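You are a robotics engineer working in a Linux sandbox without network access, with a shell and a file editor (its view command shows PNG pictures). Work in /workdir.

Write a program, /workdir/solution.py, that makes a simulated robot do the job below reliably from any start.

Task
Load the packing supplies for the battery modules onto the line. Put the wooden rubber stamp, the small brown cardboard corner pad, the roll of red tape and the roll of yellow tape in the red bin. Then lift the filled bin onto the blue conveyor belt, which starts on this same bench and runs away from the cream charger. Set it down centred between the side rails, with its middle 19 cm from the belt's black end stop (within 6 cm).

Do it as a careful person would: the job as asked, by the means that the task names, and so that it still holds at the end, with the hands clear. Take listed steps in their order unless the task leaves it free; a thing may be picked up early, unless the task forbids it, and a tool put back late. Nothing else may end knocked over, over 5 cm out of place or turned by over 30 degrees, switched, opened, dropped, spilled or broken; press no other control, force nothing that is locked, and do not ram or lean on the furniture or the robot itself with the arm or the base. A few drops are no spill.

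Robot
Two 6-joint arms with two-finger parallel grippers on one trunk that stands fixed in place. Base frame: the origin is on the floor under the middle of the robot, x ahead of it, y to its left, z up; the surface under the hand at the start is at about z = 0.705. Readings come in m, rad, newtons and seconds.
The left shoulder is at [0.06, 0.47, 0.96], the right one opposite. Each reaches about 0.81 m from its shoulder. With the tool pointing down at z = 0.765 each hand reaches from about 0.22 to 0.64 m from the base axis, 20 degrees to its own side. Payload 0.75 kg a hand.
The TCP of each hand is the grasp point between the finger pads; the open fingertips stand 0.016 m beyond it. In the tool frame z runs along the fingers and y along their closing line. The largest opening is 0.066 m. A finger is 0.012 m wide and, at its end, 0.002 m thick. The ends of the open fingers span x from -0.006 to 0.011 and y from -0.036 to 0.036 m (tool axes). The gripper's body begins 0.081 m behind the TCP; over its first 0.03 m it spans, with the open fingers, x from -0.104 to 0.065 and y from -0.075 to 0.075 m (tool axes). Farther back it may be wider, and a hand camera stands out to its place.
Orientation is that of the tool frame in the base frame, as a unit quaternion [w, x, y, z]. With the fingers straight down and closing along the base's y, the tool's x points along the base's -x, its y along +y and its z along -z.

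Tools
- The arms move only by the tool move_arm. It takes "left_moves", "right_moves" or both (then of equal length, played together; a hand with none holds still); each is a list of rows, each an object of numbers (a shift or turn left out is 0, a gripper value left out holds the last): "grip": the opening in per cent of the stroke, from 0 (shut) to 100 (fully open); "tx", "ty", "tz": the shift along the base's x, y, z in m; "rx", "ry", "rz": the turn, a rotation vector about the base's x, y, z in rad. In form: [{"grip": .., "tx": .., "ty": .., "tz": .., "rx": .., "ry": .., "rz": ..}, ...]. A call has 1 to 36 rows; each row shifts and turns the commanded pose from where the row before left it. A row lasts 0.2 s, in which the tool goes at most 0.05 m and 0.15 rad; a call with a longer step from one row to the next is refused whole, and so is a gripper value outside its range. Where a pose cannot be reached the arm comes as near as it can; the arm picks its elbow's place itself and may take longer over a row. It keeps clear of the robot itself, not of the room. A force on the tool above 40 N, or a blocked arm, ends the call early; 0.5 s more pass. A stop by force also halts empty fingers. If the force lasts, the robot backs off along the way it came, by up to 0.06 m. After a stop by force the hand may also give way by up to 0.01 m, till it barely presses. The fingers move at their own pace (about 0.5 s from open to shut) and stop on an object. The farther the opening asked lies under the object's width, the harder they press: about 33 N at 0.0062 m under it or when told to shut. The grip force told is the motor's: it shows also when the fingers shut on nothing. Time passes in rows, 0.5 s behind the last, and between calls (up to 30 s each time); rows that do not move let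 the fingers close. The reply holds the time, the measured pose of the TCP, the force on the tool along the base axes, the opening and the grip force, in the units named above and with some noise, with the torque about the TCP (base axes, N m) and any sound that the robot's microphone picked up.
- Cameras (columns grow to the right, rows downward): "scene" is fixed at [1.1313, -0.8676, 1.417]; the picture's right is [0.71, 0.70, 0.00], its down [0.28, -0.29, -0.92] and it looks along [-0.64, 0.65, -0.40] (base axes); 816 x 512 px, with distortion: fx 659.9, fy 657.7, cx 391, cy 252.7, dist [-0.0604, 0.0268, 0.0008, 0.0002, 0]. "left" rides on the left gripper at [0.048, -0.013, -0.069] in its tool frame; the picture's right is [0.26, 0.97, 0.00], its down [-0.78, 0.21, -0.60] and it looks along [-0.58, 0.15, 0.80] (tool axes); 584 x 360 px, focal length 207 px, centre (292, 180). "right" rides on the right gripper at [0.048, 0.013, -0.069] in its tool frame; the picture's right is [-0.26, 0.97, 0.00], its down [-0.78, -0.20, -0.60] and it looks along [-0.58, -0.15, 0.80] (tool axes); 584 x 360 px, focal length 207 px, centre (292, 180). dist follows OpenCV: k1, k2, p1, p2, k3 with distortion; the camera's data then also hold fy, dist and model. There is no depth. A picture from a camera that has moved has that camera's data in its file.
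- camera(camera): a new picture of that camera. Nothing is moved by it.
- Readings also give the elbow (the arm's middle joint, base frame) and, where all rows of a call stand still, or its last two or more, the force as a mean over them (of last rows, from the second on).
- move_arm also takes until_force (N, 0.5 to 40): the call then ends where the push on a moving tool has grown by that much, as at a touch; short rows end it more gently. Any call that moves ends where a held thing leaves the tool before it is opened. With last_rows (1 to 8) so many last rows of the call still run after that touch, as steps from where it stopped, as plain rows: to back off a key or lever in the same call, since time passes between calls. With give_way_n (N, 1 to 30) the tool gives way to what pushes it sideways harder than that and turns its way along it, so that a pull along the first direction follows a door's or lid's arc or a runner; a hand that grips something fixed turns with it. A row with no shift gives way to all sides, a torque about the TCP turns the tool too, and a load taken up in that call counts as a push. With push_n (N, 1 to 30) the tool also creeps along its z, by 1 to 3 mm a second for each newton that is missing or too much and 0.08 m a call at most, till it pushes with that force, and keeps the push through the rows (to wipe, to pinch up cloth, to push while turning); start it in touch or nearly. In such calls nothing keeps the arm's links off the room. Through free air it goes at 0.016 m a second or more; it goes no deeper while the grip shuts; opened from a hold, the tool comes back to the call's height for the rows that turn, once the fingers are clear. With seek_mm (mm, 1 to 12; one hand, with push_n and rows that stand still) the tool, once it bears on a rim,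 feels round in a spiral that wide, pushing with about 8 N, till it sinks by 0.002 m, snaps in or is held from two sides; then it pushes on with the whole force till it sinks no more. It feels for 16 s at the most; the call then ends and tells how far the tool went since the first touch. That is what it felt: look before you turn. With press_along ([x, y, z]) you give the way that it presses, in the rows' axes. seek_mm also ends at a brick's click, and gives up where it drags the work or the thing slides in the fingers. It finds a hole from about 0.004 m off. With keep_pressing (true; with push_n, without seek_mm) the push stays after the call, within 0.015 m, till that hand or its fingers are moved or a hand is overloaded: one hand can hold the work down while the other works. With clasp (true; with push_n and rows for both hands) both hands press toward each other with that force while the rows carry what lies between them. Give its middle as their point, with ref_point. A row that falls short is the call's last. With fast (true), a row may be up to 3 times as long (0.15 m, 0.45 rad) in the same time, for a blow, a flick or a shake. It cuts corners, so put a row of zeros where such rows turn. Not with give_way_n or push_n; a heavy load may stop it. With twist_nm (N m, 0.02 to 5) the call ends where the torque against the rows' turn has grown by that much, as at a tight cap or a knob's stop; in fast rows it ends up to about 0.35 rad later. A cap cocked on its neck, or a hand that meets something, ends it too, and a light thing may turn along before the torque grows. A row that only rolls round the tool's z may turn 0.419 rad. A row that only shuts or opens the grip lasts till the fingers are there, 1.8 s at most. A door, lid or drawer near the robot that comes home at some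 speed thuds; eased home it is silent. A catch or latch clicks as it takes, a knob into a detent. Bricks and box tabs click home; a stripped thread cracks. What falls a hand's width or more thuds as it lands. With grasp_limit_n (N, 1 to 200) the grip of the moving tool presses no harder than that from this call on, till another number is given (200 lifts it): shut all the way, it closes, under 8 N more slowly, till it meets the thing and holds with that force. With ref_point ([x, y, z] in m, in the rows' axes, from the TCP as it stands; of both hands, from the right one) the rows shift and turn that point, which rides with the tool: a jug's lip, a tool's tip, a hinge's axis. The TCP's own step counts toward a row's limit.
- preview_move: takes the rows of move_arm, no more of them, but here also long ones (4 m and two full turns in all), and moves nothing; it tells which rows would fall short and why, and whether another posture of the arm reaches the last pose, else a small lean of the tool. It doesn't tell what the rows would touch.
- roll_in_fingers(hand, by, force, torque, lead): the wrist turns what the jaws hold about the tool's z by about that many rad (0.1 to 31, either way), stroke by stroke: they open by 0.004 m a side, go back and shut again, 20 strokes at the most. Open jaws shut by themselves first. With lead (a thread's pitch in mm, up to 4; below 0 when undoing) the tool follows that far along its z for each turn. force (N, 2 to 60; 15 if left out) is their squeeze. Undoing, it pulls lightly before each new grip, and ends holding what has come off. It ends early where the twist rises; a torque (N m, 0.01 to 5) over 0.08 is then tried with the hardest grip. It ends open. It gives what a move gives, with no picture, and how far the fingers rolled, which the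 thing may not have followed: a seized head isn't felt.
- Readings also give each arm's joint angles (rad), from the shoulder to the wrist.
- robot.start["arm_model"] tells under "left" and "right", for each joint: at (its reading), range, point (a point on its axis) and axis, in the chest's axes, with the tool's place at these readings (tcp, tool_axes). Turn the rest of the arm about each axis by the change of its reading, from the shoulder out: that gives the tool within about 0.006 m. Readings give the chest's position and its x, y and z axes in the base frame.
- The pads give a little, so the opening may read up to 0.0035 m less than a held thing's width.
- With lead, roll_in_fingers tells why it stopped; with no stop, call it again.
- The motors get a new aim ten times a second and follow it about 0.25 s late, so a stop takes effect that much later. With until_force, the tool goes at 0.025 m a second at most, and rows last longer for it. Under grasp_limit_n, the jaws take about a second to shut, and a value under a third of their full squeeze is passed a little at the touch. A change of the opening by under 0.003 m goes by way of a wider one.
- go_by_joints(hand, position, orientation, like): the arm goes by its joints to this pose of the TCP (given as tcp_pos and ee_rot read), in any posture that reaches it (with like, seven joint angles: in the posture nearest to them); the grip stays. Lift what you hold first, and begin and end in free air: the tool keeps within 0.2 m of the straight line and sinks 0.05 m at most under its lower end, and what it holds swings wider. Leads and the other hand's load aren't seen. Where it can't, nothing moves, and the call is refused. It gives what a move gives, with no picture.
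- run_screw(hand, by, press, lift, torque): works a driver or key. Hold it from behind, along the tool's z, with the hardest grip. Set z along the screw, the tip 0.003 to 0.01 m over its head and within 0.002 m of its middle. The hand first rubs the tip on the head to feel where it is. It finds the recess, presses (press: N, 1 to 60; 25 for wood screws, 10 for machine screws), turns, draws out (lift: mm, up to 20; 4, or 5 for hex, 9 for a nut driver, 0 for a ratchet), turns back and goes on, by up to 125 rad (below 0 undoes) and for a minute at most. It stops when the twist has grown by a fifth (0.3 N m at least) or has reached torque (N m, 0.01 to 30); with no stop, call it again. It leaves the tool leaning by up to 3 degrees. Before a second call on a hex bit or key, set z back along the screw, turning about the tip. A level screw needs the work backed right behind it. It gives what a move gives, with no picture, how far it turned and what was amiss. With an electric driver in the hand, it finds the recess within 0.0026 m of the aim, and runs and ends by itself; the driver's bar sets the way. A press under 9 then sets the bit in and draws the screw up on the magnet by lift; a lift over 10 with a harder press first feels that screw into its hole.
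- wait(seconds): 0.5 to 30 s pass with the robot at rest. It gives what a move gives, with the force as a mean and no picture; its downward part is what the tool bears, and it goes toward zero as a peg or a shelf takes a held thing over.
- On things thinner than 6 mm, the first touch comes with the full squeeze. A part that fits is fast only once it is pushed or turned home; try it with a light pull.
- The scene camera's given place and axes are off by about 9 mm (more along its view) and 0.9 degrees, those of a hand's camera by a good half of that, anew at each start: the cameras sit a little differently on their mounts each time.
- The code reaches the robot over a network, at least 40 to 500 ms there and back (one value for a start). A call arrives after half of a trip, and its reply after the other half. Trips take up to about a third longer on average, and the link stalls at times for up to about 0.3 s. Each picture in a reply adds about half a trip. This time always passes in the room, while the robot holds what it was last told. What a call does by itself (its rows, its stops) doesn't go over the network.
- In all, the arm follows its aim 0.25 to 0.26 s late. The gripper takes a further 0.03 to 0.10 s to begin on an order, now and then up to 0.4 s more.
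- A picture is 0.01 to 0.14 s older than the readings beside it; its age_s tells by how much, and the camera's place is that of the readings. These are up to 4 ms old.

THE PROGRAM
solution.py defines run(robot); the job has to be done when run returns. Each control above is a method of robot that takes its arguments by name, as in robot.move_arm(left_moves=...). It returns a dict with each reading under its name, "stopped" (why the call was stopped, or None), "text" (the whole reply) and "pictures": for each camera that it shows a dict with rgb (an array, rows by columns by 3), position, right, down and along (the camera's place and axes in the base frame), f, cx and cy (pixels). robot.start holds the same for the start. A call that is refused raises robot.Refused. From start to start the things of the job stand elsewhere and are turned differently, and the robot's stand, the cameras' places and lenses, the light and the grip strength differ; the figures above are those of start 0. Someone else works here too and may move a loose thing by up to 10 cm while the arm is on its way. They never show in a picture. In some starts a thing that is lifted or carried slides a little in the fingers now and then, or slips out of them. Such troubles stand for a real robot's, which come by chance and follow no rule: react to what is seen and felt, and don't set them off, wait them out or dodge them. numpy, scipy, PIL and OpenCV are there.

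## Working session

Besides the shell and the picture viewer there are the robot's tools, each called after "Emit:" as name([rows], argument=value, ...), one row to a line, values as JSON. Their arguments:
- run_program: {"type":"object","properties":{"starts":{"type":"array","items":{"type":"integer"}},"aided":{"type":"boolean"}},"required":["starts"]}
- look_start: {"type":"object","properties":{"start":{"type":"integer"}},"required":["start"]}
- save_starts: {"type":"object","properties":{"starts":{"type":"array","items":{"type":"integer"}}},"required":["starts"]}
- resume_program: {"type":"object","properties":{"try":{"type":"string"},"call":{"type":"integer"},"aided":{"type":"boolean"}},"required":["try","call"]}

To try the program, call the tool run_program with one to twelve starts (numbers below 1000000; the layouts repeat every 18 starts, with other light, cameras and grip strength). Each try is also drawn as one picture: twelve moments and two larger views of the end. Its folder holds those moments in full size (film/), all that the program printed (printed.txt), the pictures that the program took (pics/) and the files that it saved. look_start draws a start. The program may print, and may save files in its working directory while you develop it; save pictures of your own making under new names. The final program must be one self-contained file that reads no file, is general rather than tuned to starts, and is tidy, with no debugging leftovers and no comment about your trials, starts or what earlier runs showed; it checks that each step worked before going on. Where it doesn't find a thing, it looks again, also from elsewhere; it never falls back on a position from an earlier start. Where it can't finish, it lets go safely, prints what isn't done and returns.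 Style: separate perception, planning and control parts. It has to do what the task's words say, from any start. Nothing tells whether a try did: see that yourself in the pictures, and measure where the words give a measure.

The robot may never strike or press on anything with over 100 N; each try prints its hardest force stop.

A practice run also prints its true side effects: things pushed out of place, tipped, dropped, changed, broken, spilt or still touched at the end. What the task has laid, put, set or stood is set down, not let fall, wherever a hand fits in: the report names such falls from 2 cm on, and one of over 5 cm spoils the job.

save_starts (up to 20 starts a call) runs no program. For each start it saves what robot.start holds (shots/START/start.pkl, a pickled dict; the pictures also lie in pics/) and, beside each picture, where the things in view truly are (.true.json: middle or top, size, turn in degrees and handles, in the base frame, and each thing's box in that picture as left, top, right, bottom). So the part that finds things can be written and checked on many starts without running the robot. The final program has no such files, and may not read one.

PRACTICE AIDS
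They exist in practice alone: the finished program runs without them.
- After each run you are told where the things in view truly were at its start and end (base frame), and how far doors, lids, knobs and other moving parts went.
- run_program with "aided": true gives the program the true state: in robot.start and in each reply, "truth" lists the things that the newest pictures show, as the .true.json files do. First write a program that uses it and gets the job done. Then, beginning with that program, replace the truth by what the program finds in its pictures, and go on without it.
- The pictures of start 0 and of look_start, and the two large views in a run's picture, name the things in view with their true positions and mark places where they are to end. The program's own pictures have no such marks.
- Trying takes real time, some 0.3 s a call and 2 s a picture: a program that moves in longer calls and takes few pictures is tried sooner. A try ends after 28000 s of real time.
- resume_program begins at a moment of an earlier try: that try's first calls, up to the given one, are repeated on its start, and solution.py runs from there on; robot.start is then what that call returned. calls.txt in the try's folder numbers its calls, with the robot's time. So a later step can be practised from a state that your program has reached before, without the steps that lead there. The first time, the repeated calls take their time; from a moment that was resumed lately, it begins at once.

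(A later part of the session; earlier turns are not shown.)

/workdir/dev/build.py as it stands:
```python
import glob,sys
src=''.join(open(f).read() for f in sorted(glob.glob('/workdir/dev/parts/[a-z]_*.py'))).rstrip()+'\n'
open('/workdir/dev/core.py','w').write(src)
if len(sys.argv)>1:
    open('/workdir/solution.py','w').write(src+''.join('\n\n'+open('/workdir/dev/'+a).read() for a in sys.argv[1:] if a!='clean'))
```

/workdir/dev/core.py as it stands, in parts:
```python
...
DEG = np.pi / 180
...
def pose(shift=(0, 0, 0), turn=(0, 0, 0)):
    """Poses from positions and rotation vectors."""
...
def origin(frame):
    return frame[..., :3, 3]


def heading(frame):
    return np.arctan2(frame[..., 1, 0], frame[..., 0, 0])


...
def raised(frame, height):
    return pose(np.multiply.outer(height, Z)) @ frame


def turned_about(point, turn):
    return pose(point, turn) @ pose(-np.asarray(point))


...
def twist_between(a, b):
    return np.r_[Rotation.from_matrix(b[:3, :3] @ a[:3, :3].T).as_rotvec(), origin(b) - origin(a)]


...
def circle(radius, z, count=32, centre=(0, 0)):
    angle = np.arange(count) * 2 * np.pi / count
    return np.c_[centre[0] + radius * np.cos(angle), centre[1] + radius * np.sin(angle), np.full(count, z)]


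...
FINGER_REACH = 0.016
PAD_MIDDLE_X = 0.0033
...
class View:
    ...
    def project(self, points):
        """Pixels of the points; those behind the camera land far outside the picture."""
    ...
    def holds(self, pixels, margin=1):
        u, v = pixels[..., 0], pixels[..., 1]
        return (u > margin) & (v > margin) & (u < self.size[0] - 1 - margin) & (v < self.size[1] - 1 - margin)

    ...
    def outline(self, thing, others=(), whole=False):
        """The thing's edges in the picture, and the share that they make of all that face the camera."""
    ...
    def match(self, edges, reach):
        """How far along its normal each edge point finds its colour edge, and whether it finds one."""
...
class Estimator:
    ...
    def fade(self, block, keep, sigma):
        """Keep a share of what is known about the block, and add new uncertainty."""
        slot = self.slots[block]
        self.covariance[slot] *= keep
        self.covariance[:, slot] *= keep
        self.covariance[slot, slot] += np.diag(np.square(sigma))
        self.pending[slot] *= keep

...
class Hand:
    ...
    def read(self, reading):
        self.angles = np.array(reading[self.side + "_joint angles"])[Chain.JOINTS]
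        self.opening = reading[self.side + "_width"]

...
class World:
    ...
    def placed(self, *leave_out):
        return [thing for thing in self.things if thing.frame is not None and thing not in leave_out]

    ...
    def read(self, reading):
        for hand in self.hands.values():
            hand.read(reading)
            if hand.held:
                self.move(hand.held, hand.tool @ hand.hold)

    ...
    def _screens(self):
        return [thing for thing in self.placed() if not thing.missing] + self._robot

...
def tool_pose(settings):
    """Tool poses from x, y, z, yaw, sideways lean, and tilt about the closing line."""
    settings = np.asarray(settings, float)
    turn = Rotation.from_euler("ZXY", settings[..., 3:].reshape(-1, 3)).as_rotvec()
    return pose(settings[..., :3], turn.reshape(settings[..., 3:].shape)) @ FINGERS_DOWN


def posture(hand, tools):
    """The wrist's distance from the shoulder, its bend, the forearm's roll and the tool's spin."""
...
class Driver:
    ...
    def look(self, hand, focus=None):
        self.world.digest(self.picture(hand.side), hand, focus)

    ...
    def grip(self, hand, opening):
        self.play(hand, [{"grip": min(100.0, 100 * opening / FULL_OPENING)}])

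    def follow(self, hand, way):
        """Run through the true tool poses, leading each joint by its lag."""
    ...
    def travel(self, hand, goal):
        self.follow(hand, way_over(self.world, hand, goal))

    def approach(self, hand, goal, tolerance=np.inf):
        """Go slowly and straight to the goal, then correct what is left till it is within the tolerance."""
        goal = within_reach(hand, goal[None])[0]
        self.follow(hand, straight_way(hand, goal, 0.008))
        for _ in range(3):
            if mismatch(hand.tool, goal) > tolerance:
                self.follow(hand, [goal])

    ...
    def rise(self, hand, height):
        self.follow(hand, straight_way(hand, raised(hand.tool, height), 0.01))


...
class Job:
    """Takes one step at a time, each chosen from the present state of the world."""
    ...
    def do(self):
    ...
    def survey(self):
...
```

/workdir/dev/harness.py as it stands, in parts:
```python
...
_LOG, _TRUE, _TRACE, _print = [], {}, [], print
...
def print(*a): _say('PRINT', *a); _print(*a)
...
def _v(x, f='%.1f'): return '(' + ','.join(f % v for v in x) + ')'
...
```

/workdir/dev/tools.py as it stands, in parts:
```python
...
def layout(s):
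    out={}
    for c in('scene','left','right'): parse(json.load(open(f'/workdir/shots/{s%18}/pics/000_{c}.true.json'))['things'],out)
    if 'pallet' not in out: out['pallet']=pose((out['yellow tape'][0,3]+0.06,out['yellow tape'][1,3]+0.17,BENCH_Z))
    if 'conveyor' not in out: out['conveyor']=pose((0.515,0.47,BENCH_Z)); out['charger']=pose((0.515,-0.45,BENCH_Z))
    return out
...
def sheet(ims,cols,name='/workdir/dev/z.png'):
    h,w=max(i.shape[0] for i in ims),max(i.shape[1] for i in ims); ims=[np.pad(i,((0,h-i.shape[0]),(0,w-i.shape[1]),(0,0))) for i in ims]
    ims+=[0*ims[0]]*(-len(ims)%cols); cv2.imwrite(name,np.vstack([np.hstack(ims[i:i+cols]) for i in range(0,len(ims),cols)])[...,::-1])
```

```bash
cd /workdir/runs/008_start2; grep -n "pick corner" trace.txt | head -3; awk '/pick corner/{f=1} f' trace.txt | cut -c1-420 | head -40
```

```text
79:  pick corner pad right cost 11.4 gap 2 (-25,-4,25)
84:  pick corner pad right cost 10.9 gap 2 (-25,-4,25)
90:  pick corner pad right cost 10.7 gap 2 (-25,-4,25)
  pick corner pad right cost 11.4 gap 2 (-25,-4,25)
   [65] travel left (0.38,0.44,1.03,0,0,0) err (0.8,0.1,4.7) (0.4,-0.5,0.1) F (-13,1,-7)
   [66] travel right (0.399,-0.307,0.818,98.1,-8.03,9.93) err (4.4,2.0,-0.3) (-0.2,-0.3,0.3) F (-11,-7,5)
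   [67] grip right 0.063 -> 0.0629 0 N
   [68] look right corner pad: pal(-1,-8,-3;0) pad(-3,-8,-1;0) yel(-2,-0,-0;0)
  pick corner pad right cost 10.9 gap 2 (-25,-4,25)
   [69] approach right (0.398,-0.303,0.764,98.2,-8.03,9.93) err (-1.8,-1.8,-1.5) (-0.3,0.2,-0.5) F (3,2,6)
   [70] look right corner pad: pad(-3,-6,-1;0)
   [72] approach right (0.398,-0.301,0.751,98.2,-8.03,9.92) err (-0.3,1.0,0.9) (0.3,-0.4,-0.1) F (4,3,8)
   [73] STOP time: 155.5 | left_tcp_pos: [0.3853, 0.4462, 1.0334] | left_ee_rot: [0.021, 0.017, 0.999, 0.028] | left_ft_force: [2.6, -2.2, 2.5] | left_moment: [0.13, 0.35, 0.03] | left_width: 0.0559 | left_gripper_force: 0.0 | left_joint angles: [0.11, -0.127, 0.0, 1.808, -0.061, 1.428, 0.084] | left_elbow: [0.0809, 0.4678, 1.265] | right_tcp_pos: [0.3965, -0.2936, 0.7436] | right_ee_rot: [0.015, -0.693, 0.716, -0.08
PRINT Setback: the right arm was stopped (stopped in row 3 (right hand): the force on the tool passed its limit at 48 N (the readings are from after the stop); the commanded pose is now the measured one).
  pick corner pad right cost 10.7 gap 2 (-25,-4,25)
   [75] travel right (0.398,-0.301,0.819,98.2,-8.03,9.92) err (-0.1,0.5,0.9) (-0.1,0.2,0.3) F (-2,-1,-10)
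   [76] grip right 0.063 -> 0.0631 0 N
   [77] look right corner pad: pal(-1,-8,-3;0) cha(1,-10,0;0) pad(-3,-12,-1;0) yel(-3,-6,-0;0)
  pick corner pad right cost 11.2 gap 1 (-25,-4,25)
   [78] approach right (0.398,-0.307,0.764,98.2,-8.02,9.92) err (-1.3,-0.2,2.3) (0.4,-0.3,0.1) F (4,2,6)
   [79] look right corner pad: pad(-4,-11,-1;0) yel(-3,-6,-0;0)
   [81] STOP time: 176.1 | left_tcp_pos: [0.3853, 0.4466, 1.0329] | left_ee_rot: [0.021, 0.016, 0.999, 0.028] | left_ft_force: [-0.1, -0.1, 0.2] | left_moment: [0.06, 0.06, 0.01] | left_width: 0.0559 | left_gripper_force: 0.1 | left_joint angles: [0.108, -0.129, 0.0, 1.81, -0.061, 1.426, 0.084] | left_elbow: [0.0799, 0.4681, 1.265] | right_tcp_pos: [0.3973, -0.2959, 0.751] | right_ee_rot: [0.017, -0.695, 0.713, -0.08
PRINT Setback: the right arm was stopped (stopped in row 1 (right hand): the force on the tool passed its limit at 40 N (the readings are from after the stop); the commanded pose is now the measured one).
  pick corner pad right cost 11.0 gap 2 (-25,-4,25)
   [83] travel right (0.397,-0.306,0.819,98.1,-8.02,9.92) err (-2.1,-1.3,-1.5) (-0.3,0.3,-0.2) F (11,6,-8)
   [84] grip right 0.063 -> 0.0609 0 N
   [85] look right corner pad: pal(-1,-7,-3;0) cha(1,-10,0;0) pad(-3,-12,-1;0) yel(-3,-7,-0;0)
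  pick corner pad right cost 11.2 gap 1 (-25,-4,25)
   [86] approach right (0.398,-0.307,0.764,98.3,-8.02,9.92) err (1.4,0.1,2.8) (0.6,-0.5,-0.1) F (4,3,6)
   [87] look right corner pad: pad(-4,-11,-1;0) yel(-3,-7,-0;0)
   [91] approach right (0.397,-0.306,0.751,98,-8.03,9.92) err (-0.1,0.7,0.6) (0.2,-0.1,0.2) F (-6,5,19)
   [92] STOP time: 199.2 | left_tcp_pos: [0.3854, 0.4466, 1.033] | left_ee_rot: [0.021, 0.016, 0.999, 0.028] | left_ft_force: [0.0, -0.2, 0.3] | left_moment: [0.03, 0.02, 0.04] | left_width: 0.0559 | left_gripper_force: 0.1 | left_joint angles: [0.108, -0.129, 0.0, 1.81, -0.059, 1.424, 0.084] | left_elbow: [0.0799, 0.4681, 1.265] | right_tcp_pos: [0.3929, -0.2964, 0.7339] | right_ee_rot: [0.007, -0.685, 0.724, -0.085
PRINT Setback: the right arm was stopped (stopped in row 3 (right hand): the force on the tool passed its limit at 43 N (the readings are from after the stop); the commanded pose is now the measured one).
  pick corner pad right cost 11.2 gap 1 (-25,-4,25)
   [94] travel right (0.397,-0.306,0.819,98,-8.03,9.92) err (-0.5,1.2,0.5) (-0.0,0.3,0.3) F (-1,1,-10)
   [95] grip right 0.063 -> 0.0631 0 N
   [96] look right corner pad: pal(-1,-7,-3;0) cha(1,-10,0;0) pad(-3,-12,-1;0) yel(-3,-7,-0;0)
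  pick corner pad right cost 11.3 gap 1 (-25,-4,25)
   [97] approach right (0.398,-0.306,0.764,98.2,-8.02,9.92) err (-1.5,-0.8,1.3) (0.3,-0.2,-0.1) F (0,1,6)
   [98] look right corner pad: pad(-4,-11,-1;0)
   [100] STOP time: 219.8 | left_tcp_pos: [0.3854, 0.4466, 1.0331] | left_ee_rot: [0.021, 0.016, 0.999, 0.028] | left_ft_force: [0.3, -0.5, -0.2] | left_moment: [0.05, 0.0, -0.01] | left_width: 0.0559 | left_gripper_force: 0.0 | left_joint angles: [0.108, -0.129, 0.0, 1.81, -0.059, 1.424, 0.082] | left_elbow: [0.0799, 0.4681, 1.265] | right_tcp_pos: [0.3983, -0.2952, 0.7535] | right_ee_rot: [0.017, -0.687, 0.721, -0.
PRINT Setback: the right arm was stopped (stopped in row 1 (right hand): the force on the tool passed its limit at 40 N (the readings are from after the stop); the commanded pose is now the measured one).
  pick corner pad right cost 11.3 gap 1 (-25,-4,25)
```

```bash
cd /workdir/runs/008_start9; grep -v -E "approach|grip |descend" trace.txt | cut -c1-150 | awk 'NR>24' | head -120
```

```text
   [15] look right : bin(10,-1,-1;-1) pal(3,-4,-3;-0) con(8,-9,3;-0) cha(0,-9,2;-1) sta(-0,-4,-0;-0) pad(1,-7,-2;-0) red(-0,-6,-0;0) yel(1,-4,-1;0)
   [15] look right : cha(0,-9,2;-1) sta(0,-4,-0;0) pad(2,-6,-2;-0) red(-0,-5,-0;0) yel(1,-4,-1;-0)
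   [15] look scene : bin(6,0,-1;-3) pal(2,-4,-3;-1) con(9,-9,3;-1) cha(-2,-9,2;-1) sta(-2,-3,-0;0) pad(-1,-5,-1;-0) red(-2,-4,-0;0) yel(-2,-4,-1;-0)
   [16] travel left (0.325,0.0842,0.98,-92.7,5.07,-7.06) err (-0.4,-1.6,0.2) (-0.2,0.1,0.1) F (-9,14,-4)
   [18] look left red bin: bin(7,-5,-1;-2) pal(2,-5,-3;-0) cha(-1,-10,1;-1) red(-1,-5,-0;0)
   [20] travel left (0.326,0.078,0.98,88.1,-5.08,7.09) err (0.2,1.5,-1.2) (-0.1,0.3,-0.0) F (12,-15,3)
   [22] look left red bin: bin(3,-4,-1;-1) pal(2,-6,-3;-0)
   [24] look left red bin: bin(-55,-9,-1;-24) pal(2,-6,-3;-0)
PRINT Setback: the red bin has moved.
   [25] travel left (0.337,0.107,0.98,65.5,-5.09,0.081) err (2.0,-0.3,0.7) (-0.1,0.3,0.3) F (-1,0,-8)
   [27] look left red bin: pal(3,-6,-3;-1) con(7,-11,3;-1)
PRINT Setback: the red bin is not where it was.
   [28] look scene red bin: bin(-3,-1,-2;1) pal(3,-6,-3;-1) con(8,-11,3;-1) cha(-1,-10,1;-1) sta(-2,-6,-1;1) pad(-2,-7,-2;0) red(-2,-6,-0;0) yel(-2,-6
   [29] travel left (0.381,0.0813,0.979,89.5,-5,0.00125) err (-1.0,0.9,-0.2) (0.0,-0.1,-0.2) F (-13,16,-6)
   [31] look left red bin: bin(1,0,-3;-1) pal(3,-6,-3;-1) con(8,-12,3;-1)
   [33] look left red bin: bin(1,0,-3;-1)
   [40] look scene red bin: bin(-4,-4,2;0) pal(3,-5,-3;-0) con(8,-11,3;-1) cha(0,-10,1;-1) sta(-1,-6,-1;1) pad(-1,-6,-2;0) red(-1,-6,-0;0) yel(-1,-5,-
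   [42] look scene red bin: bin(-3,-2,-1;1) pal(3,-5,-3;-0) con(9,-11,3;-1) cha(0,-10,1;-1) sta(-1,-6,-1;1) pad(-1,-7,-2;0) red(-1,-6,-0;0) yel(-1,-6,
   [44] look scene red bin: bin(-2,0,2;1) pal(4,-5,-3;-0) con(9,-11,3;-0) cha(1,-10,1;-1) sta(-0,-6,-1;1) pad(-1,-7,-2;0) red(-1,-6,-0;0) yel(-1,-6,-1
   [46] look scene red bin: bin(-3,3,1;1) pal(4,-5,-3;-0) con(10,-12,3;-0) cha(1,-10,1;-1) sta(-0,-6,-1;1) pad(0,-7,-2;0) red(0,-6,-1;0) yel(-0,-6,-1;
   [48] look scene red bin: bin(0,5,-1;0) pal(4,-5,-3;-0) con(10,-12,3;-0) cha(2,-10,1;-1) sta(-0,-6,-1;1) pad(0,-7,-2;0) red(0,-6,-1;0) yel(0,-6,-1;-
   [51] look scene red bin: bin(1,9,-3;-0) pal(4,-5,-3;-0) con(10,-12,3;-0) cha(2,-10,1;-1) sta(-0,-6,-1;1) pad(0,-7,-2;0) red(0,-6,-1;0) yel(0,-6,-1;
   [57] look scene red bin: bin(-1,1,-3;0) pal(5,-5,-3;-0) con(11,-11,3;-0) cha(2,-10,1;-1) sta(0,-6,-1;1) pad(1,-6,-2;0) red(0,-6,-1;0) yel(0,-6,-1;-
   [58] look left red bin: bin(9,-2,-2;-1) pal(5,-5,-3;-0) con(11,-10,3;-1)
  pick rubber stamp left cost 3.6 gap 40 (3,2,62)
   [59] travel left (0.342,-0.124,0.922,-59.1,-0.117,-30) err (-1.9,-0.4,-0.8) (0.3,-0.0,-0.3) F (-12,25,-4)
   [61] look left rubber stamp: pal(5,-7,-2;-0) cha(2,-11,1;-1) sta(2,-5,-1;0) pad(3,-9,-2;0) red(1,-7,-1;0) yel(2,-6,-1;-0)
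  pick rubber stamp left cost 3.1 gap 40 (3,2,62)
   [63] look left rubber stamp: pal(5,-7,-2;-1) cha(2,-11,1;-1) sta(2,-6,-1;1) pad(2,-9,-2;-0) red(1,-7,-1;0) yel(2,-7,-1;-0)
  place rubber stamp left cost 2.3 gap 11 (0.359,0.117,0.773)
   [74] travel left (0.355,0.112,0.984,-136,-0.461,-30.1) err (-0.9,-0.0,-2.9) (0.2,0.6,-0.0) F (16,-12,-0)
   [75] look scene red bin: bin(2,-3,-2;-0) pal(5,-7,-2;-1) con(12,-12,3;-1) cha(2,-12,1;-1) pad(1,-8,-2;0) red(1,-7,-1;0) yel(1,-7,-1;-0)
   [76] look left : bin(2,-5,-1;0) pal(6,-7,-2;-1) cha(2,-11,1;-1) pad(1,-8,-2;-0) red(0,-7,-1;0) yel(2,-7,-1;-0)
  place rubber stamp left cost 1.7 gap 12 (0.352,0.115,0.774)
   [82] look left rubber stamp: bin(3,-5,-2;-0) cha(2,-11,1;-1) sta(6,-2,-1;0) yel(3,-7,-1;-0)
  pick corner pad right cost 7.0 gap 10 (-27,0,21)
   [83] travel left (0.38,0.44,1.03,7.95e-16,0,0) err (0.0,1.9,4.0) (0.4,-0.4,0.0) F (-9,0,-6)
   [85] travel right (0.424,-0.238,0.814,180,0.0269,19.9) err (2.1,-0.4,-2.4) (0.1,-0.0,-0.4) F (1,2,6)
   [87] look right corner pad: pad(2,-8,-2;-0) red(1,-7,-1;0) yel(3,-6,-1;-0)
  pick corner pad right cost 6.4 gap 10 (-27,0,21)
   [90] look right corner pad: pad(3,-8,-2;-0) red(2,-7,-1;0)
  place corner pad right cost 4.5 gap 14 (0.327,-0.045,0.769)
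   [102] travel right (0.348,-0.0649,0.838,-60.9,0.813,19.6) err (-2.2,0.8,-3.0) (-0.2,1.0,0.7) F (-2,-2,2)
   [103] look scene red bin: bin(0,-3,-1;0) pal(6,-6,-2;-0) con(12,-11,3;-1) cha(3,-10,1;-1) red(2,-7,-1;0) yel(2,-6,-1;-0)
   [104] look right : red(2,-7,-1;0) yel(3,-6,-1;-0)
  place corner pad right cost 4.1 gap 14 (0.327,-0.045,0.769)
   [111] look right corner pad: pal(6,-6,-2;-0) pad(3,-5,-2;-1) red(1,-6,-1;0) yel(3,-6,-1;-0)
  pick corner pad left cost 1.4 gap 14 (-1,0,23)
   [112] travel right (0.34,-0.42,0.98,-1.59e-15,0,0) err (0.3,-0.9,0.6) (-0.0,0.4,-0.1) F (13,3,-1)
   [113] travel left (0.336,-0.036,0.883,-61.7,-0.00615,-10) err (-4.0,-1.1,-3.1) (0.1,0.5,-0.4) F (2,-4,6)
   [115] look left corner pad: bin(-2,-2,-2;0) pal(7,-7,-2;-0) cha(3,-10,1;-1) pad(4,-5,-2;-1) red(2,-6,-1;0) yel(4,-6,-1;-0)
  pick corner pad left cost 1.0 gap 14 (-1,0,23)
   [117] look left corner pad: bin(-2,-2,-2;-0) pal(7,-7,-2;-0) cha(3,-10,1;-1) pad(4,-5,-2;-1) yel(4,-6,-1;-0)
  place corner pad left cost 1.3 gap 10 (0.480,0.139,0.773)
   [125] travel left (0.485,0.138,0.943,-60.3,-0.315,-10.4) err (-3.5,-1.0,-2.4) (-0.0,0.4,-0.5) F (4,-4,6)
   [126] look scene red bin: bin(-0,-2,-2;0) pal(7,-7,-2;-0) con(12,-11,3;-0) cha(4,-10,1;-1) red(2,-6,-1;0) yel(3,-7,-1;-0)
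   [127] look left : bin(-0,-4,-1;-0) pal(7,-7,-2;-0) con(12,-10,3;-0) cha(4,-10,1;-1)
  place corner pad left cost 0.7 gap 14 (0.469,0.125,0.774)
   [132] look left corner pad: cha(4,-10,1;-1) pad(11,-5,-2;-1)
  pick red tape right cost 4.7 gap 12 (15,-20,21)
   [133] travel left (0.38,0.44,1.03,7.95e-16,0,0) err (-1.2,1.1,0.5) (-0.1,0.2,-0.0) F (12,-1,2)
   [134] travel right (0.359,-0.244,0.815,35.3,-0.00336,0.00521) err (5.1,3.4,0.7) (0.8,-0.3,0.2) F (-6,-5,3)
   [136] look right red tape: pal(6,-6,-2;-0) cha(3,-10,1;-1) red(3,-7,-0;0) yel(3,-7,-1;-0)
  pick red tape right cost 4.1 gap 15 (15,-20,21)
   [141] look right red tape: red(3,-6,-0;0) yel(3,-7,-1;-0)
  place red tape right cost 4.6 gap 14 (0.328,-0.006,0.769)
   [152] travel right (0.314,-0.0274,0.841,-45.4,-0.348,0.144) err (2.6,0.2,3.4) (-1.0,-0.6,-0.5) F (0,1,4)
   [153] look scene red bin: bin(-0,-3,-1;0) pal(6,-6,-2;-0) con(12,-10,3;-0) cha(4,-10,1;-1) yel(2,-7,-1;-0)
   [154] look right : bin(-0,-3,-1;0) cha(4,-10,1;-1)
  place red tape right cost 4.1 gap 14 (0.328,-0.005,0.769)
   [160] look right red tape: bin(-0,-4,-1;0) pal(6,-6,-2;-0) cha(4,-9,1;-1) red(5,-5,-2;-0) yel(3,-6,-1;-0)
  pick red tape left cost 1.4 gap 14 (10,-23,21)
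   [161] travel right (0.34,-0.42,0.98,-1.59e-15,0,0) err (1.4,-0.5,3.3) (0.3,-0.0,-0.4) F (2,2,-9)
   [162] travel left (0.316,-0.0154,0.88,-61.6,0.0232,-0.0433) err (3.2,1.3,-3.5) (0.5,-0.3,-0.7) F (-0,1,4)
   [164] look left red tape: bin(0,-4,-1;-0) pal(6,-6,-2;-0) cha(4,-10,1;-1) red(5,-5,-1;-0) yel(4,-6,-1;-0)
  pick red tape left cost 1.0 gap 14 (10,-23,21)
   [167] look left red tape: bin(1,-4,-1;-0) pal(6,-6,-2;-0) cha(4,-10,0;-1) red(5,-5,-2;-0) yel(4,-6,-1;-0)
  place red tape left cost 1.2 gap 13 (0.352,0.176,0.774)
   [177] travel left (0.378,0.177,0.94,89.3,-0.0899,0.557) err (2.1,0.9,1.1) (0.0,0.1,0.1) F (10,-8,-3)
   [178] look scene red bin: bin(0,-3,-1;0) pal(6,-6,-2;-0) con(12,-10,3;-0) cha(4,-10,0;-1) yel(2,-6,-1;-0)
   [179] look left : bin(2,-3,-1;-0) con(12,-10,3;-0) sta(6,-5,-1;-2) pad(11,-6,-2;-1)
  place red tape left cost 0.5 gap 13 (0.352,0.177,0.774)
   [185] look left red tape: sta(5,-5,-1;-2) pad(11,-5,-2;-1) red(9,-6,1;-0)
  pick yellow tape right cost 10.2 gap 14 (20,-15,21)
   [186] travel left (0.38,0.44,1.03,7.95e-16,0,0) err (0.8,1.3,2.5) (0.1,0.2,-0.2) F (0,-1,-8)
   [187] travel right (0.451,-0.153,0.881,40.5,-0.0442,0.0574) err (-0.9,0.6,-6.1) (-0.8,0.5,-0.1) F (-14,-12,-1)
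   [189] look right yellow tape: pal(6,-6,-2;-0) cha(4,-9,0;-1) yel(4,-6,-1;-0)
  pick yellow tape right cost 9.7 gap 14 (20,-15,21)
   [191] look right yellow tape: pal(7,-6,-2;-0) yel(4,-6,-1;-0)
  place yellow tape right cost 10.2 gap 14 (0.328,-0.045,0.769)
   [201] travel right (0.35,-0.0566,0.838,60.2,-0.273,0.119) err (-1.5,0.6,0.4) (0.2,0.1,-0.6) F (-8,-12,-0)
   [202] look scene red bin: bin(2,-3,-1;0) pal(6,-6,-2;-0) con(12,-10,3;-0) cha(4,-9,0;-1)
   [203] look right : pal(7,-6,-2;-0)
  place yellow tape right cost 9.7 gap 14 (0.328,-0.045,0.769)
   [209] look right yellow tape: bin(2,-4,-1;1) pal(7,-6,-2;-0) yel(5,-5,-1;-0)
  pick yellow tape left cost 7.2 gap 14 (-24,-2,21)
   [210] travel right (0.34,-0.42,0.98,-1.59e-15,0,0) err (-1.5,0.3,-0.9) (-0.3,0.7,-0.2) F (10,2,-2)
   [211] travel left (0.306,-0.0524,0.881,-75.5,0.0243,-9.93) err (-2.1,-1.6,-9.5) (1.0,0.5,-0.5) F (2,-4,5)
   [213] look left yellow tape: pal(7,-6,-2;-0) cha(4,-9,0;-1) yel(5,-5,-1;-0)
  pick yellow tape left cost 6.8 gap 14 (-24,-2,21)
   [215] look left yellow tape: pal(7,-6,-2;-0) cha(4,-9,0;-1) yel(5,-5,-1;-0)
  place yellow tape left cost 7.1 gap 13 (0.474,0.128,0.791)
   [225] travel left (0.452,0.116,0.957,-59.8,-0.893,-10.1) err (-0.1,-1.0,3.9) (-0.1,0.1,-0.4) F (0,-0,-7)
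   [226] look scene red bin: bin(1,-4,-1;0) pal(7,-6,-2;-0) con(13,-10,3;-0) cha(4,-9,0;-1)
   [227] look left : bin(3,-5,-1;0) pal(7,-6,-2;-0) con(13,-10,3;-0) pad(6,-6,-2;-0)
  place yellow tape left cost 6.5 gap 16 (0.475,0.127,0.792)
   [234] look left yellow tape: bin(6,-4,-1;1) pal(7,-6,-2;-0) pad(6,-7,-2;-0) yel(5,-5,-2;-0)
   [235] travel left (0.428,0.22,0.98,-0.257,-5.36,0.248) err (-1.8,0.3,-0.6) (0.1,0.5,-0.3) F (14,-10,1)
   [237] look left red bin: bin(9,-4,-0;-1) pal(7,-6,-2;-0) con(12,-9,3;-1) pad(12,-9,-2;-1) yel(8,-5,-2;-0)
   [239] look left red bin: bin(11,-4,-0;-1) pal(7,-6,-2;-0) con(12,-9,3;-1) pad(13,-10,-2;-1) yel(9,-5,-2;-0)
   [246] look scene red bin: bin(1,-2,6;-1) pal(7,-6,-2;-0) con(13,-9,3;-1) cha(5,-9,0;-1)
   [248] look scene red bin: bin(4,-6,5;0) pal(7,-6,-2;-0) con(13,-9,3;-1) cha(5,-9,0;-1)
   [250] look scene red bin: bin(-1,-7,4;1) pal(7,-6,-2;-0) cha(5,-10,0;-1)
   [252] look scene red bin: bin(0,-13,24;0) pal(7,-6,-2;-0) cha(5,-9,0;-1)
   [254] look scene red bin: bin(-3,-13,16;1) pal(7,-6,-2;-1) cha(5,-10,0;-1)
   [256] look scene red bin: bin(-4,-14,4;1) pal(7,-6,-2;-1) cha(5,-10,0;-1)
   [258] look scene red bin: bin(-4,-11,4;0) pal(7,-6,-2;-1) con(14,-10,3;-1) cha(5,-10,0;-1)
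   [261] look scene red bin: bin(-4,-11,5;1) pal(7,-6,-2;-1) con(14,-10,3;-1) cha(5,-10,0;-1)
   [267] look scene red bin: bin(-2,-12,4;0) pal(7,-6,-2;-1) con(14,-9,3;-1) cha(5,-10,0;-1)
   [268] look left red bin: bin(22,-4,3;0) con(14,-10,3;-1) pad? yel(22,-5,2;-0)
```

```bash
cd /workdir/runs/008_start9; awk '/\[267\]/{f=1} f' trace.txt | grep -v -E "approach|grip |descend" | cut -c1-150 | head -24; awk '/\[267\]/{f=1} f' trace.txt | grep -E "PRINT|plan_bin|pick|in hand" | cut -c1-100 | head -20; grep -n "STOP" ../008_start2/trace.txt | head -1 | cut -c380-
```

```text
   [267] look scene red bin: bin(-2,-12,4;0) pal(7,-6,-2;-1) con(14,-9,3;-1) cha(5,-10,0;-1)
   [268] look left red bin: bin(22,-4,3;0) con(14,-10,3;-1) pad? yel(22,-5,2;-0)
   [269] look scene corner pad: bin(-1,-6,3;0) pal(7,-6,-2;-1) con(14,-9,3;-1) cha(5,-10,0;-1) pad(31,-291,5;-41)
   [270] travel left (0.503,0.468,0.972,89.3,-5.19,0.115) err (0.3,-3.5,1.1) (-0.5,-0.0,-0.4) F (-16,-1,-4)
   [272] look left red bin: bin(22,-4,3;0) con(14,-9,3;-1) yel(22,-5,2;-0)
   [274] look left red bin: bin(18,-5,3;-1) con(14,-9,3;-1) yel(20,-5,2;-0)
   [284] look scene red bin: bin(8,-3,4;-2) pal(7,-6,-2;-1) con(14,-9,3;-1) cha(5,-10,0;-1) pad(38,-291,3;-40)
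   [286] look scene red bin: bin(-6,-2,11;0) pal(7,-6,-2;-1) con(15,-10,3;-1) cha(5,-10,0;-1) pad(38,-281,-100;-40)
   [288] look scene red bin: bin(-0,-4,3;1) pal(7,-6,-2;-1) con(15,-10,3;-1) cha(4,-10,0;-1) pad(38,-156,-122;-37)
   [290] look scene red bin: bin(0,-9,4;2) pal(7,-6,-2;-1) con(15,-10,3;-1) cha(5,-10,0;-1) pad(-29,-170,-107;65)
   [292] look scene red bin: bin(-0,1,2;0) pal(7,-6,-2;-1) con(15,-10,3;-1) cha(5,-10,0;-1) pad(3,-130,-111;-87)
   [294] look scene red bin: bin(4,7,1;-0) pal(7,-6,-2;-1) con(15,-10,3;-1) cha(5,-10,0;-1) pad(44,-78,-118;-60)
   [296] look scene red bin: bin(6,12,-2;-0) pal(7,-6,-2;-1) con(15,-10,3;-1) cha(5,-10,0;-1) pad(96,-28,-121;-33)
   [298] look scene red bin: bin(6,14,-6;1) pal(7,-6,-2;-1) con(15,-11,3;-1) cha(5,-10,0;-1) pad(92,-31,-29;-33)
   [304] look scene red bin: bin(3,-0,-2;-0) pal(7,-6,-2;-1) con(15,-10,3;-1) cha(5,-10,0;-1) pad(86,-41,-3;-31)
   [305] look left red bin: bin(12,-2,-1;-1) pal(7,-6,-2;-1) con(15,-10,3;-1) yel(12,-5,-3;-0)
   [306] travel left (0.432,0.214,0.98,-1.56,-4.93,-0.017) err (-0.1,-0.0,0.1) (-0.3,-0.4,-0.0) F (-12,8,-4)
   [308] look left red bin: bin(11,-3,-1;-1) pal(7,-6,-2;-1) con(15,-10,3;-1) yel(12,-5,-3;-0)
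   [310] look left red bin: bin(13,-3,-1;-1) pal(7,-6,-2;-1) con(15,-10,3;-1) yel(13,-6,-3;-0)
   [319] look scene red bin: bin(2,-4,8;-1) pal(7,-6,-2;-1) con(15,-10,3;-1) cha(5,-10,0;-1)
   [321] look scene red bin: bin(5,-8,6;-0) pal(7,-6,-2;-1) con(15,-10,3;-1) cha(5,-10,0;-1)
   [323] look scene red bin: bin(4,-9,5;-0) pal(7,-6,-2;-1) cha(5,-10,0;-1)
   [325] look scene red bin: bin(1,-13,7;0) pal(7,-6,-2;-1) cha(6,-10,0;-1)
   [327] look scene red bin: bin(-1,-14,6;1) pal(7,-6,-2;-1) cha(6,-10,0;-1)
  plan_bin_grip 1s ('left', '9.7')
  plan_bin_grip 1s ('left', '11.4')
      bin in hand True tilt (-2.1,-0.2) z 0.764 grip (68,1,96)
      bin in hand True tilt (6.6,-0.7) z 0.870 grip (67,0,96)
      bin in hand True tilt (1.7,-1.0) z 0.887 grip (69,-1,91)
      bin in hand True tilt (-0.3,-0.1) z 0.875 grip (70,-4,91)
      bin in hand True tilt (1.5,0.5) z 0.875 grip (69,-0,94)
      bin in hand True tilt (0.7,1.4) z 0.881 grip (66,-1,97)
      bin in hand True tilt (0.8,0.9) z 0.882 grip (64,-7,98)
      bin in hand True tilt (0.0,-0.6) z 0.787 grip (65,-9,99)
  plan_bin_grip 1s ('left', '7.7')
  plan_bin_grip 1s ('left', '7.6')
      bin in hand True tilt (0.5,-2.9) z 0.779 grip (86,-11,85)
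      bin in hand True tilt (-0.0,-0.9) z 0.810 grip (84,-11,83)
      bin in hand True tilt (0.7,-0.9) z 0.812 grip (81,-10,81)
      bin in hand True tilt (0.1,-0.9) z 0.810 grip (76,-13,78)
      bin in hand True tilt (0.2,-0.9) z 0.803 grip (69,-12,79)
      bin in hand True tilt (0.9,-0.1) z 0.810 grip (66,-12,79)
      bin in hand True tilt (-0.5,-0.5) z 0.805 grip (64,-13,84)
      bin in hand True tilt (0.1,0.0) z 0.785 grip (64,-13,84)
| right_ee_rot: [0.015, -0.693, 0.716, -0.084] | right_ft_force: [-1.9, 2.0, 5.3] | right_moment: [0.26, -1.0, -0.17] | right_width: 0.0614 | right_gripper_force: 0.1 | right_joint angles: [0.565, 0.52, 0.0, 2.039, -0.311, 0.541, -0.71] | right_elbow: [0.229, -0.363, 1.1909] | right joints allow a turn about the tool's z of: [3.665, -2
```

View /workdir/runs/008_start9/film.png

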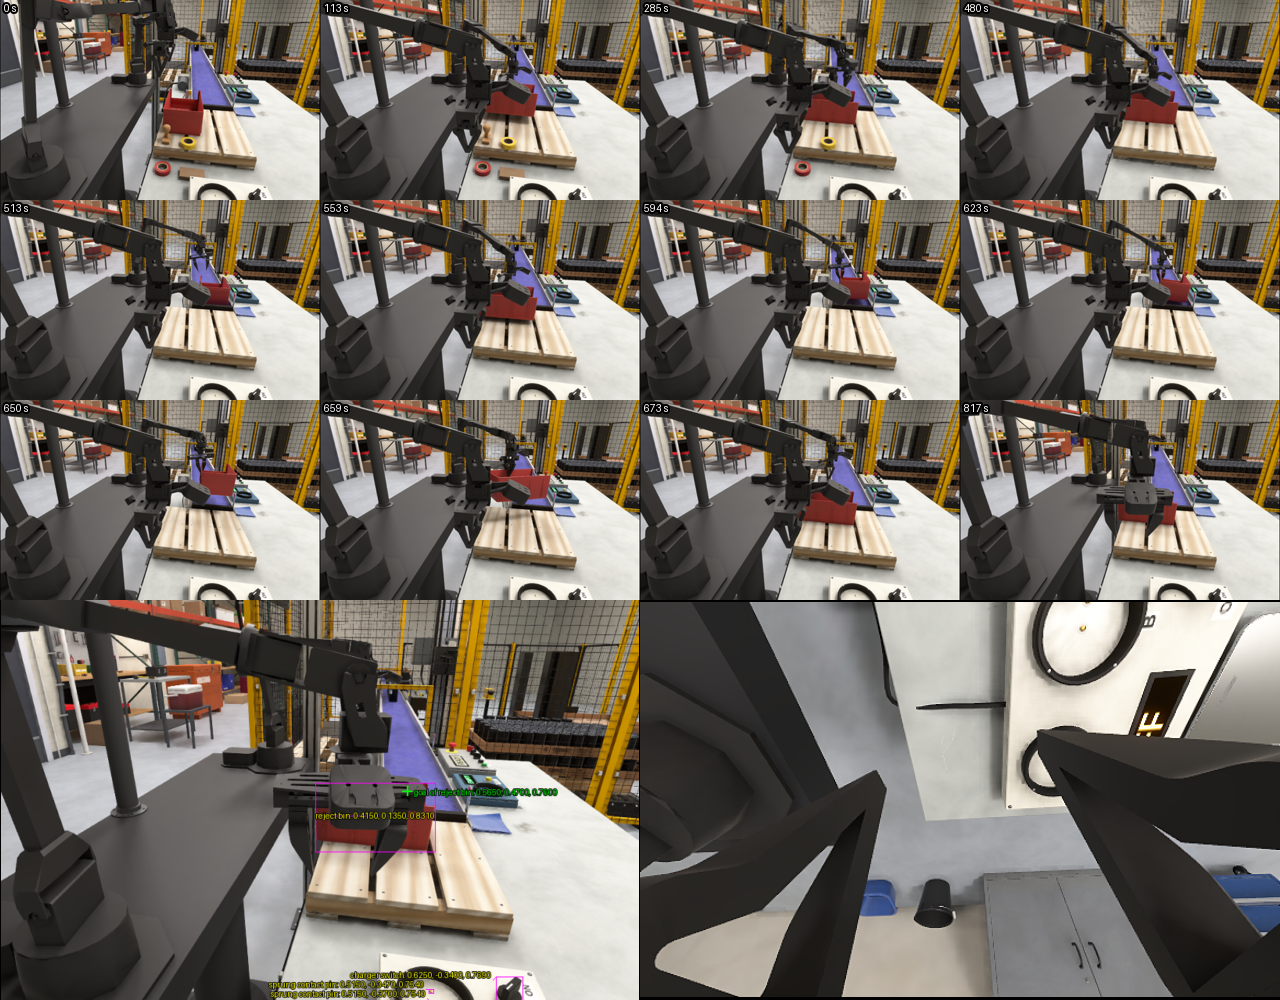

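```bash
cd /workdir/dev; export OMP_NUM_THREADS=1; cat > rp.py <<'EOF'
"""replay a run with the code that it ran; snapshot the world after given calls"""
import pickle,sys,copy,numpy as np,cv2
from tools import sheet,layout
class Done(BaseException): pass
class Fake:
    class Refused(Exception): pass
    def __init__(s,log,stop): s.log=log; s.i=0; s.start=log[0][2]; s.stop=stop
    def __getattr__(s,n):
        def f(**k):
            s.i+=1
            if s.i>s.stop: raise Done()
            if s.log[s.i][0]!=n: print('DIVERGED at',s.i,n,s.log[s.i][0]); raise Done()
            return s.log[s.i][2]
        return f
def load(run,s,own=True):
    d=f'/workdir/runs/{int(run):03d}_start{s}/'; G={}
    exec(open(d+'solution.py').read() if own else open('/workdir/dev/core.py').read()+'\n'+open('/workdir/dev/harness.py').read(),G)
    G['_TRUE'].update(layout(s)); G['_print']=lambda *a:None
    return G,pickle.load(open(d+'log.pkl','rb'))
def overlay(G,w,pic,cam,things=None,box=None,scale=3,wire=()):
    v=G['View'](pic,cam); im=cv2.resize(pic['rgb'],None,fx=scale,fy=scale,interpolation=cv2.INTER_CUBIC); allq=[]
    for t in things or w.placed():
        e=v.outline(t,w._screens())[0]
        if not len(e.points): continue
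        ok=v.match(e,3)[1]; allq.append(e.pixels)
        for p,o in zip(e.pixels,ok): cv2.circle(im,tuple(np.round(((p+.5)*scale-.5)*8).astype(int)),10,[(255,0,255),(0,255,0)][int(o)],-1,shift=3)
    for t in wire:
        q=v.project(G['transform'](t.frame,t.shape.creases[:,0]))
        for p in q[v.holds(q)]: cv2.circle(im,tuple(np.round(((p+.5)*scale-.5)*8).astype(int)),8,(0,220,255),-1,shift=3)
    if box=='auto' and allq:
        q=np.vstack(allq); box=(*np.maximum(q.min(0)-25,0),*(q.max(0)+25))
    if box and box!='auto': x0,y0,x1,y1=(int(b*scale) for b in box); im=im[y0:y1,x0:x1]
    return im
def play(run,s,hooks,own=True):
    G,log=load(run,s,own); old=G['World'].digest
    def dig(w,pic,cam,focus=None):
        r=old(w,pic,cam,focus); i=len(G['_LOG'])-1
        if i in hooks: hooks[i](G,w,pic,cam)
        return r
    G['World'].digest=dig
    j=G['Job'](G['_Rob'](Fake(log,max(hooks))))
    try: j.do()
    except Done: pass
    return G,j,log
EOF
cat > t9.py <<'EOF'
from rp import *
ims=[]
def h(G,w,pic,cam): ims.append(overlay(G,w,pic,cam,[w.bin,w.conveyor] if cam is not w.scene else [w.bin],'auto',4 if cam is w.scene else 1.5))
G,j,log=play(8,9,{226:h,261:h,267:h,268:h})
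sheet(ims,2)
EOF
time python t9.py
```

```text
real	2m10.434s
user	2m7.446s
sys	0m2.663s
```

View /workdir/dev/z.png

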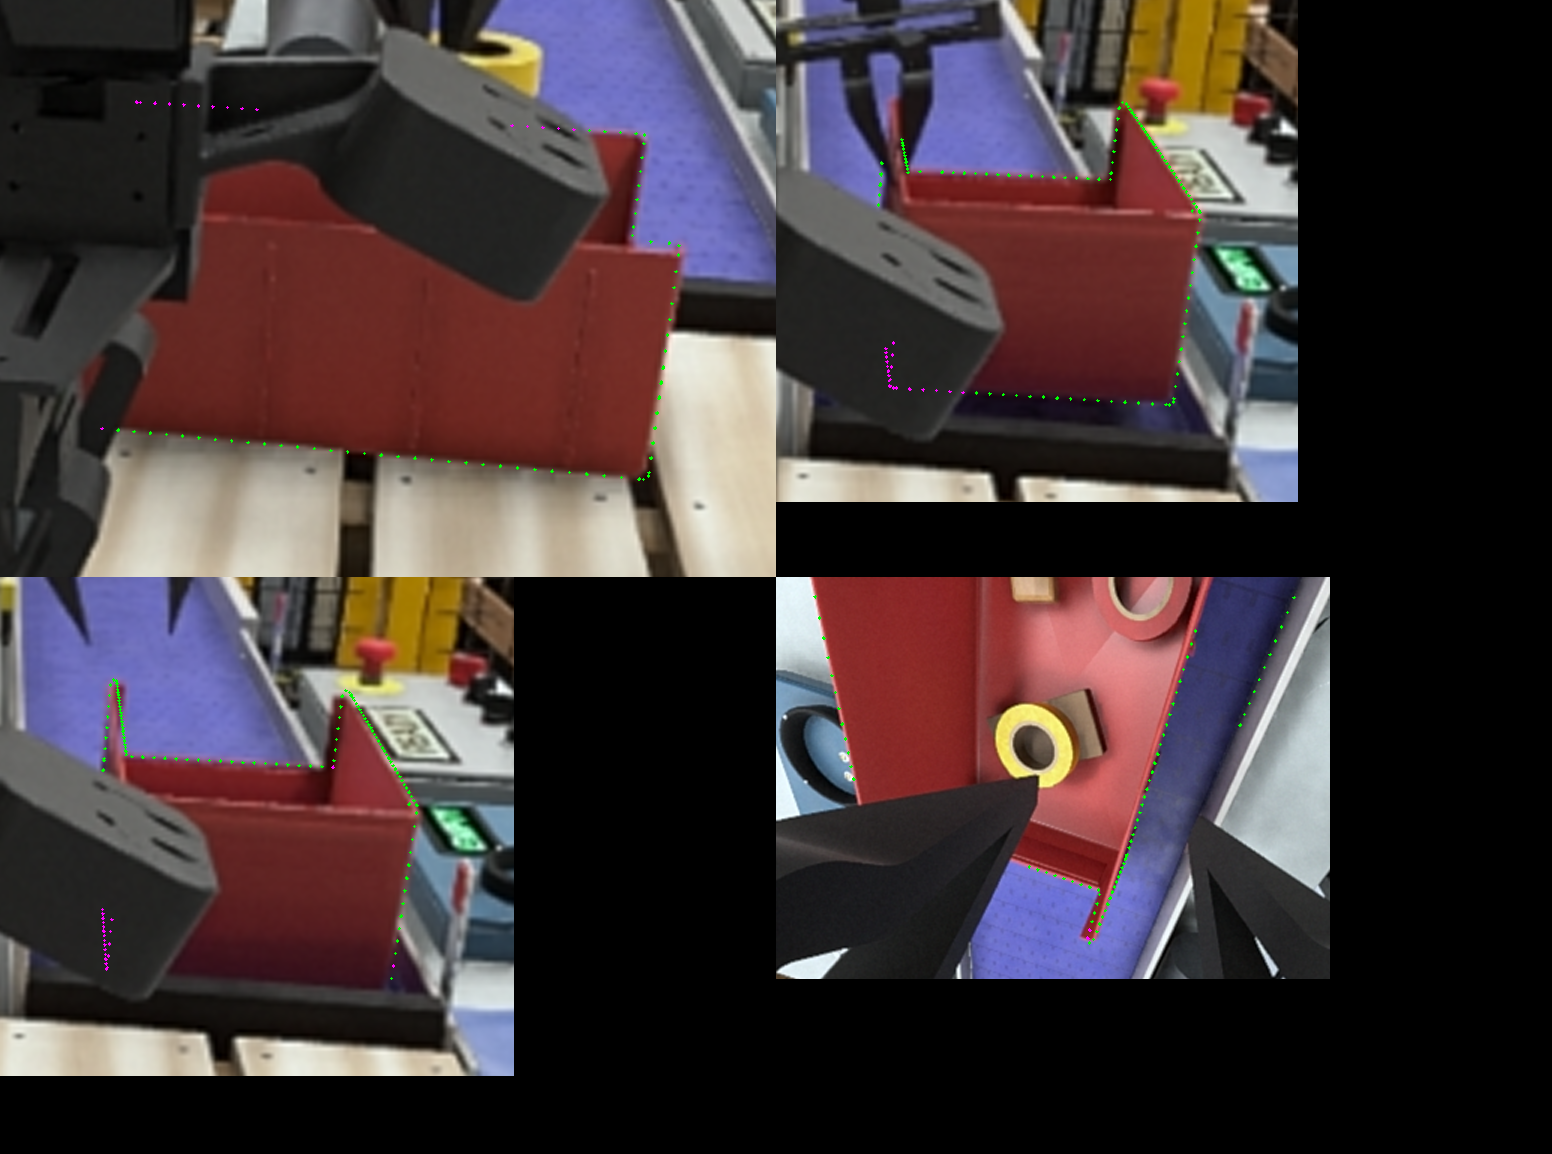

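```bash
cd /workdir/dev; export OMP_NUM_THREADS=1; ls ../shots | tr '\n' ' '; python - <<'EOF'
from tools import *
import glob
for s in sorted(int(d.split('/')[-1]) for d in glob.glob('/workdir/shots/*')):
    p=load(s)['pictures']['scene']; print(s,np.round(p['position'],2).tolist(),np.round(p['along'],2).tolist(),round(p['f']),end=' | ' if s%2==0 else '\n')
T=json.load(open('/workdir/shots/9/pics/000_scene.true.json'))['things']
for t in T:
    if 'bin' in t['name']: print(t)
EOF
```

```text
0 1 10 11 12 13 14 15 16 17 2 3 4 5 6 7 8 9 0 [1.13, -0.87, 1.42] [-0.64, 0.65, -0.4] 660 | 1 [1.35, 0.18, 1.16] [-0.97, -0.08, -0.24] 616
2 [1.6, 0.4, 1.25] [-0.94, -0.21, -0.25] 660 | 3 [1.23, -0.06, 1.31] [-0.9, 0.16, -0.41] 597
4 [0.52, -0.78, 1.3] [-0.26, 0.84, -0.47] 462 | 5 [1.33, 0.29, 1.31] [-0.9, -0.23, -0.37] 657
6 [1.26, 0.13, 1.34] [-0.9, -0.03, -0.43] 614 | 7 [0.83, -1.1, 1.3] [-0.42, 0.85, -0.32] 660
8 [1.3, 0.23, 1.15] [-0.97, -0.08, -0.24] 578 | 9 [0.4, -0.73, 1.21] [-0.14, 0.92, -0.38] 470
10 [1.27, -0.02, 1.23] [-0.93, 0.15, -0.34] 568 | 11 [0.94, -0.55, 1.28] [-0.63, 0.62, -0.46] 468
12 [1.2, -0.16, 1.32] [-0.83, 0.29, -0.47] 525 | 13 [1.26, -0.14, 1.29] [-0.85, 0.32, -0.41] 563
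14 [1.23, 0.04, 1.19] [-0.96, 0.07, -0.26] 625 | 15 [1.27, -0.29, 1.28] [-0.81, 0.38, -0.44] 490
16 [0.84, -0.76, 1.14] [-0.48, 0.83, -0.28] 500 | 17 [1.31, 0.07, 1.3] [-0.91, 0.05, -0.41] 584
{'name': 'reject bin', 'top': [0.4, 0.08, 0.775], 'size': [0.156, 0.266], 'yaw': -180.0}
{'name': 'reject bin', 'centre': [0.4, 0.08, 0.831], 'size': [0.17, 0.28, 0.12], 'yaw': -180.0, 'tilt': 0, 'foot_top_z': [0.771, 0.891], 'handles': [[0.4, 0.217, 0.833]], 'box': [415, 227, 520, 348]}
```

```bash
cd /workdir/dev; export OMP_NUM_THREADS=1; cat > exp1.py <<'EOF'
def _exp(self):
    self.survey(); w, d = self.world, self.driver; pad = w.supplies[1]; hand = w.hands['right']
    def rep(tag):
        d.rise(hand, 0.06); d.look(hand, pad); T = _TRUE['corner pad']
        print(tag, 'true', _v(origin(T) * 1e3), '%.0f' % (heading(T) / DEG))
    rep('start')
    for opening, press, shift, turn in ((0.04, 0.004, (-0.03, 0.02, 0), 0), (0.04, 0.004, (0, 0.03, 0), 50), (0.0, 0.004, (0.0, 0.02, 0), 0), (0.04, 0.008, (0.0, -0.02, 0), -50), (0.05, 0.002, (0.01, 0.02, 0), 0)):
        grips = tool_pose([[0, 0, 0.018, y, 0, 0] for y in (np.pi / 2, -np.pi / 2)]) @ pose((-PAD_MIDDLE_X, 0, -FINGER_REACH))
        g = grips[np.argmin(abs(posture(hand, pad.frame @ grips)[3]))]
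        d.travel(hand, raised(pad.frame @ g, 0.06)); d.grip(hand, opening); d.look(hand, pad)
        d.approach(hand, raised(pad.frame @ g, 0.01), 0.002)
        d.approach(hand, raised(pad.frame @ g, -press))
        goal = pose(shift) @ turned_about(origin(pad.frame), turn * DEG * Z) @ pad.frame
        k = np.linspace(0, 1, 12)[1:, None]
        way = pose(k * shift) @ turned_about(origin(pad.frame), k * turn * DEG * Z) @ raised(pad.frame @ g, -press)
        f0 = d.reading['right_ft_force']
        d.follow(hand, way); print('   wanted', shift, turn, 'F', f0, d.reading['right_ft_force'], 'err', _v(twist_between(way[-1], hand.tool)[3:] * 1e3))
        pad.frame = goal; w.estimator.fade(pad, 0, w.SET_DOWN)
        rep('opening %.2f press %.3f' % (opening, press))
Job.do = _exp
EOF
python build.py harness.py exp1.py
```

```text
(no output)
```

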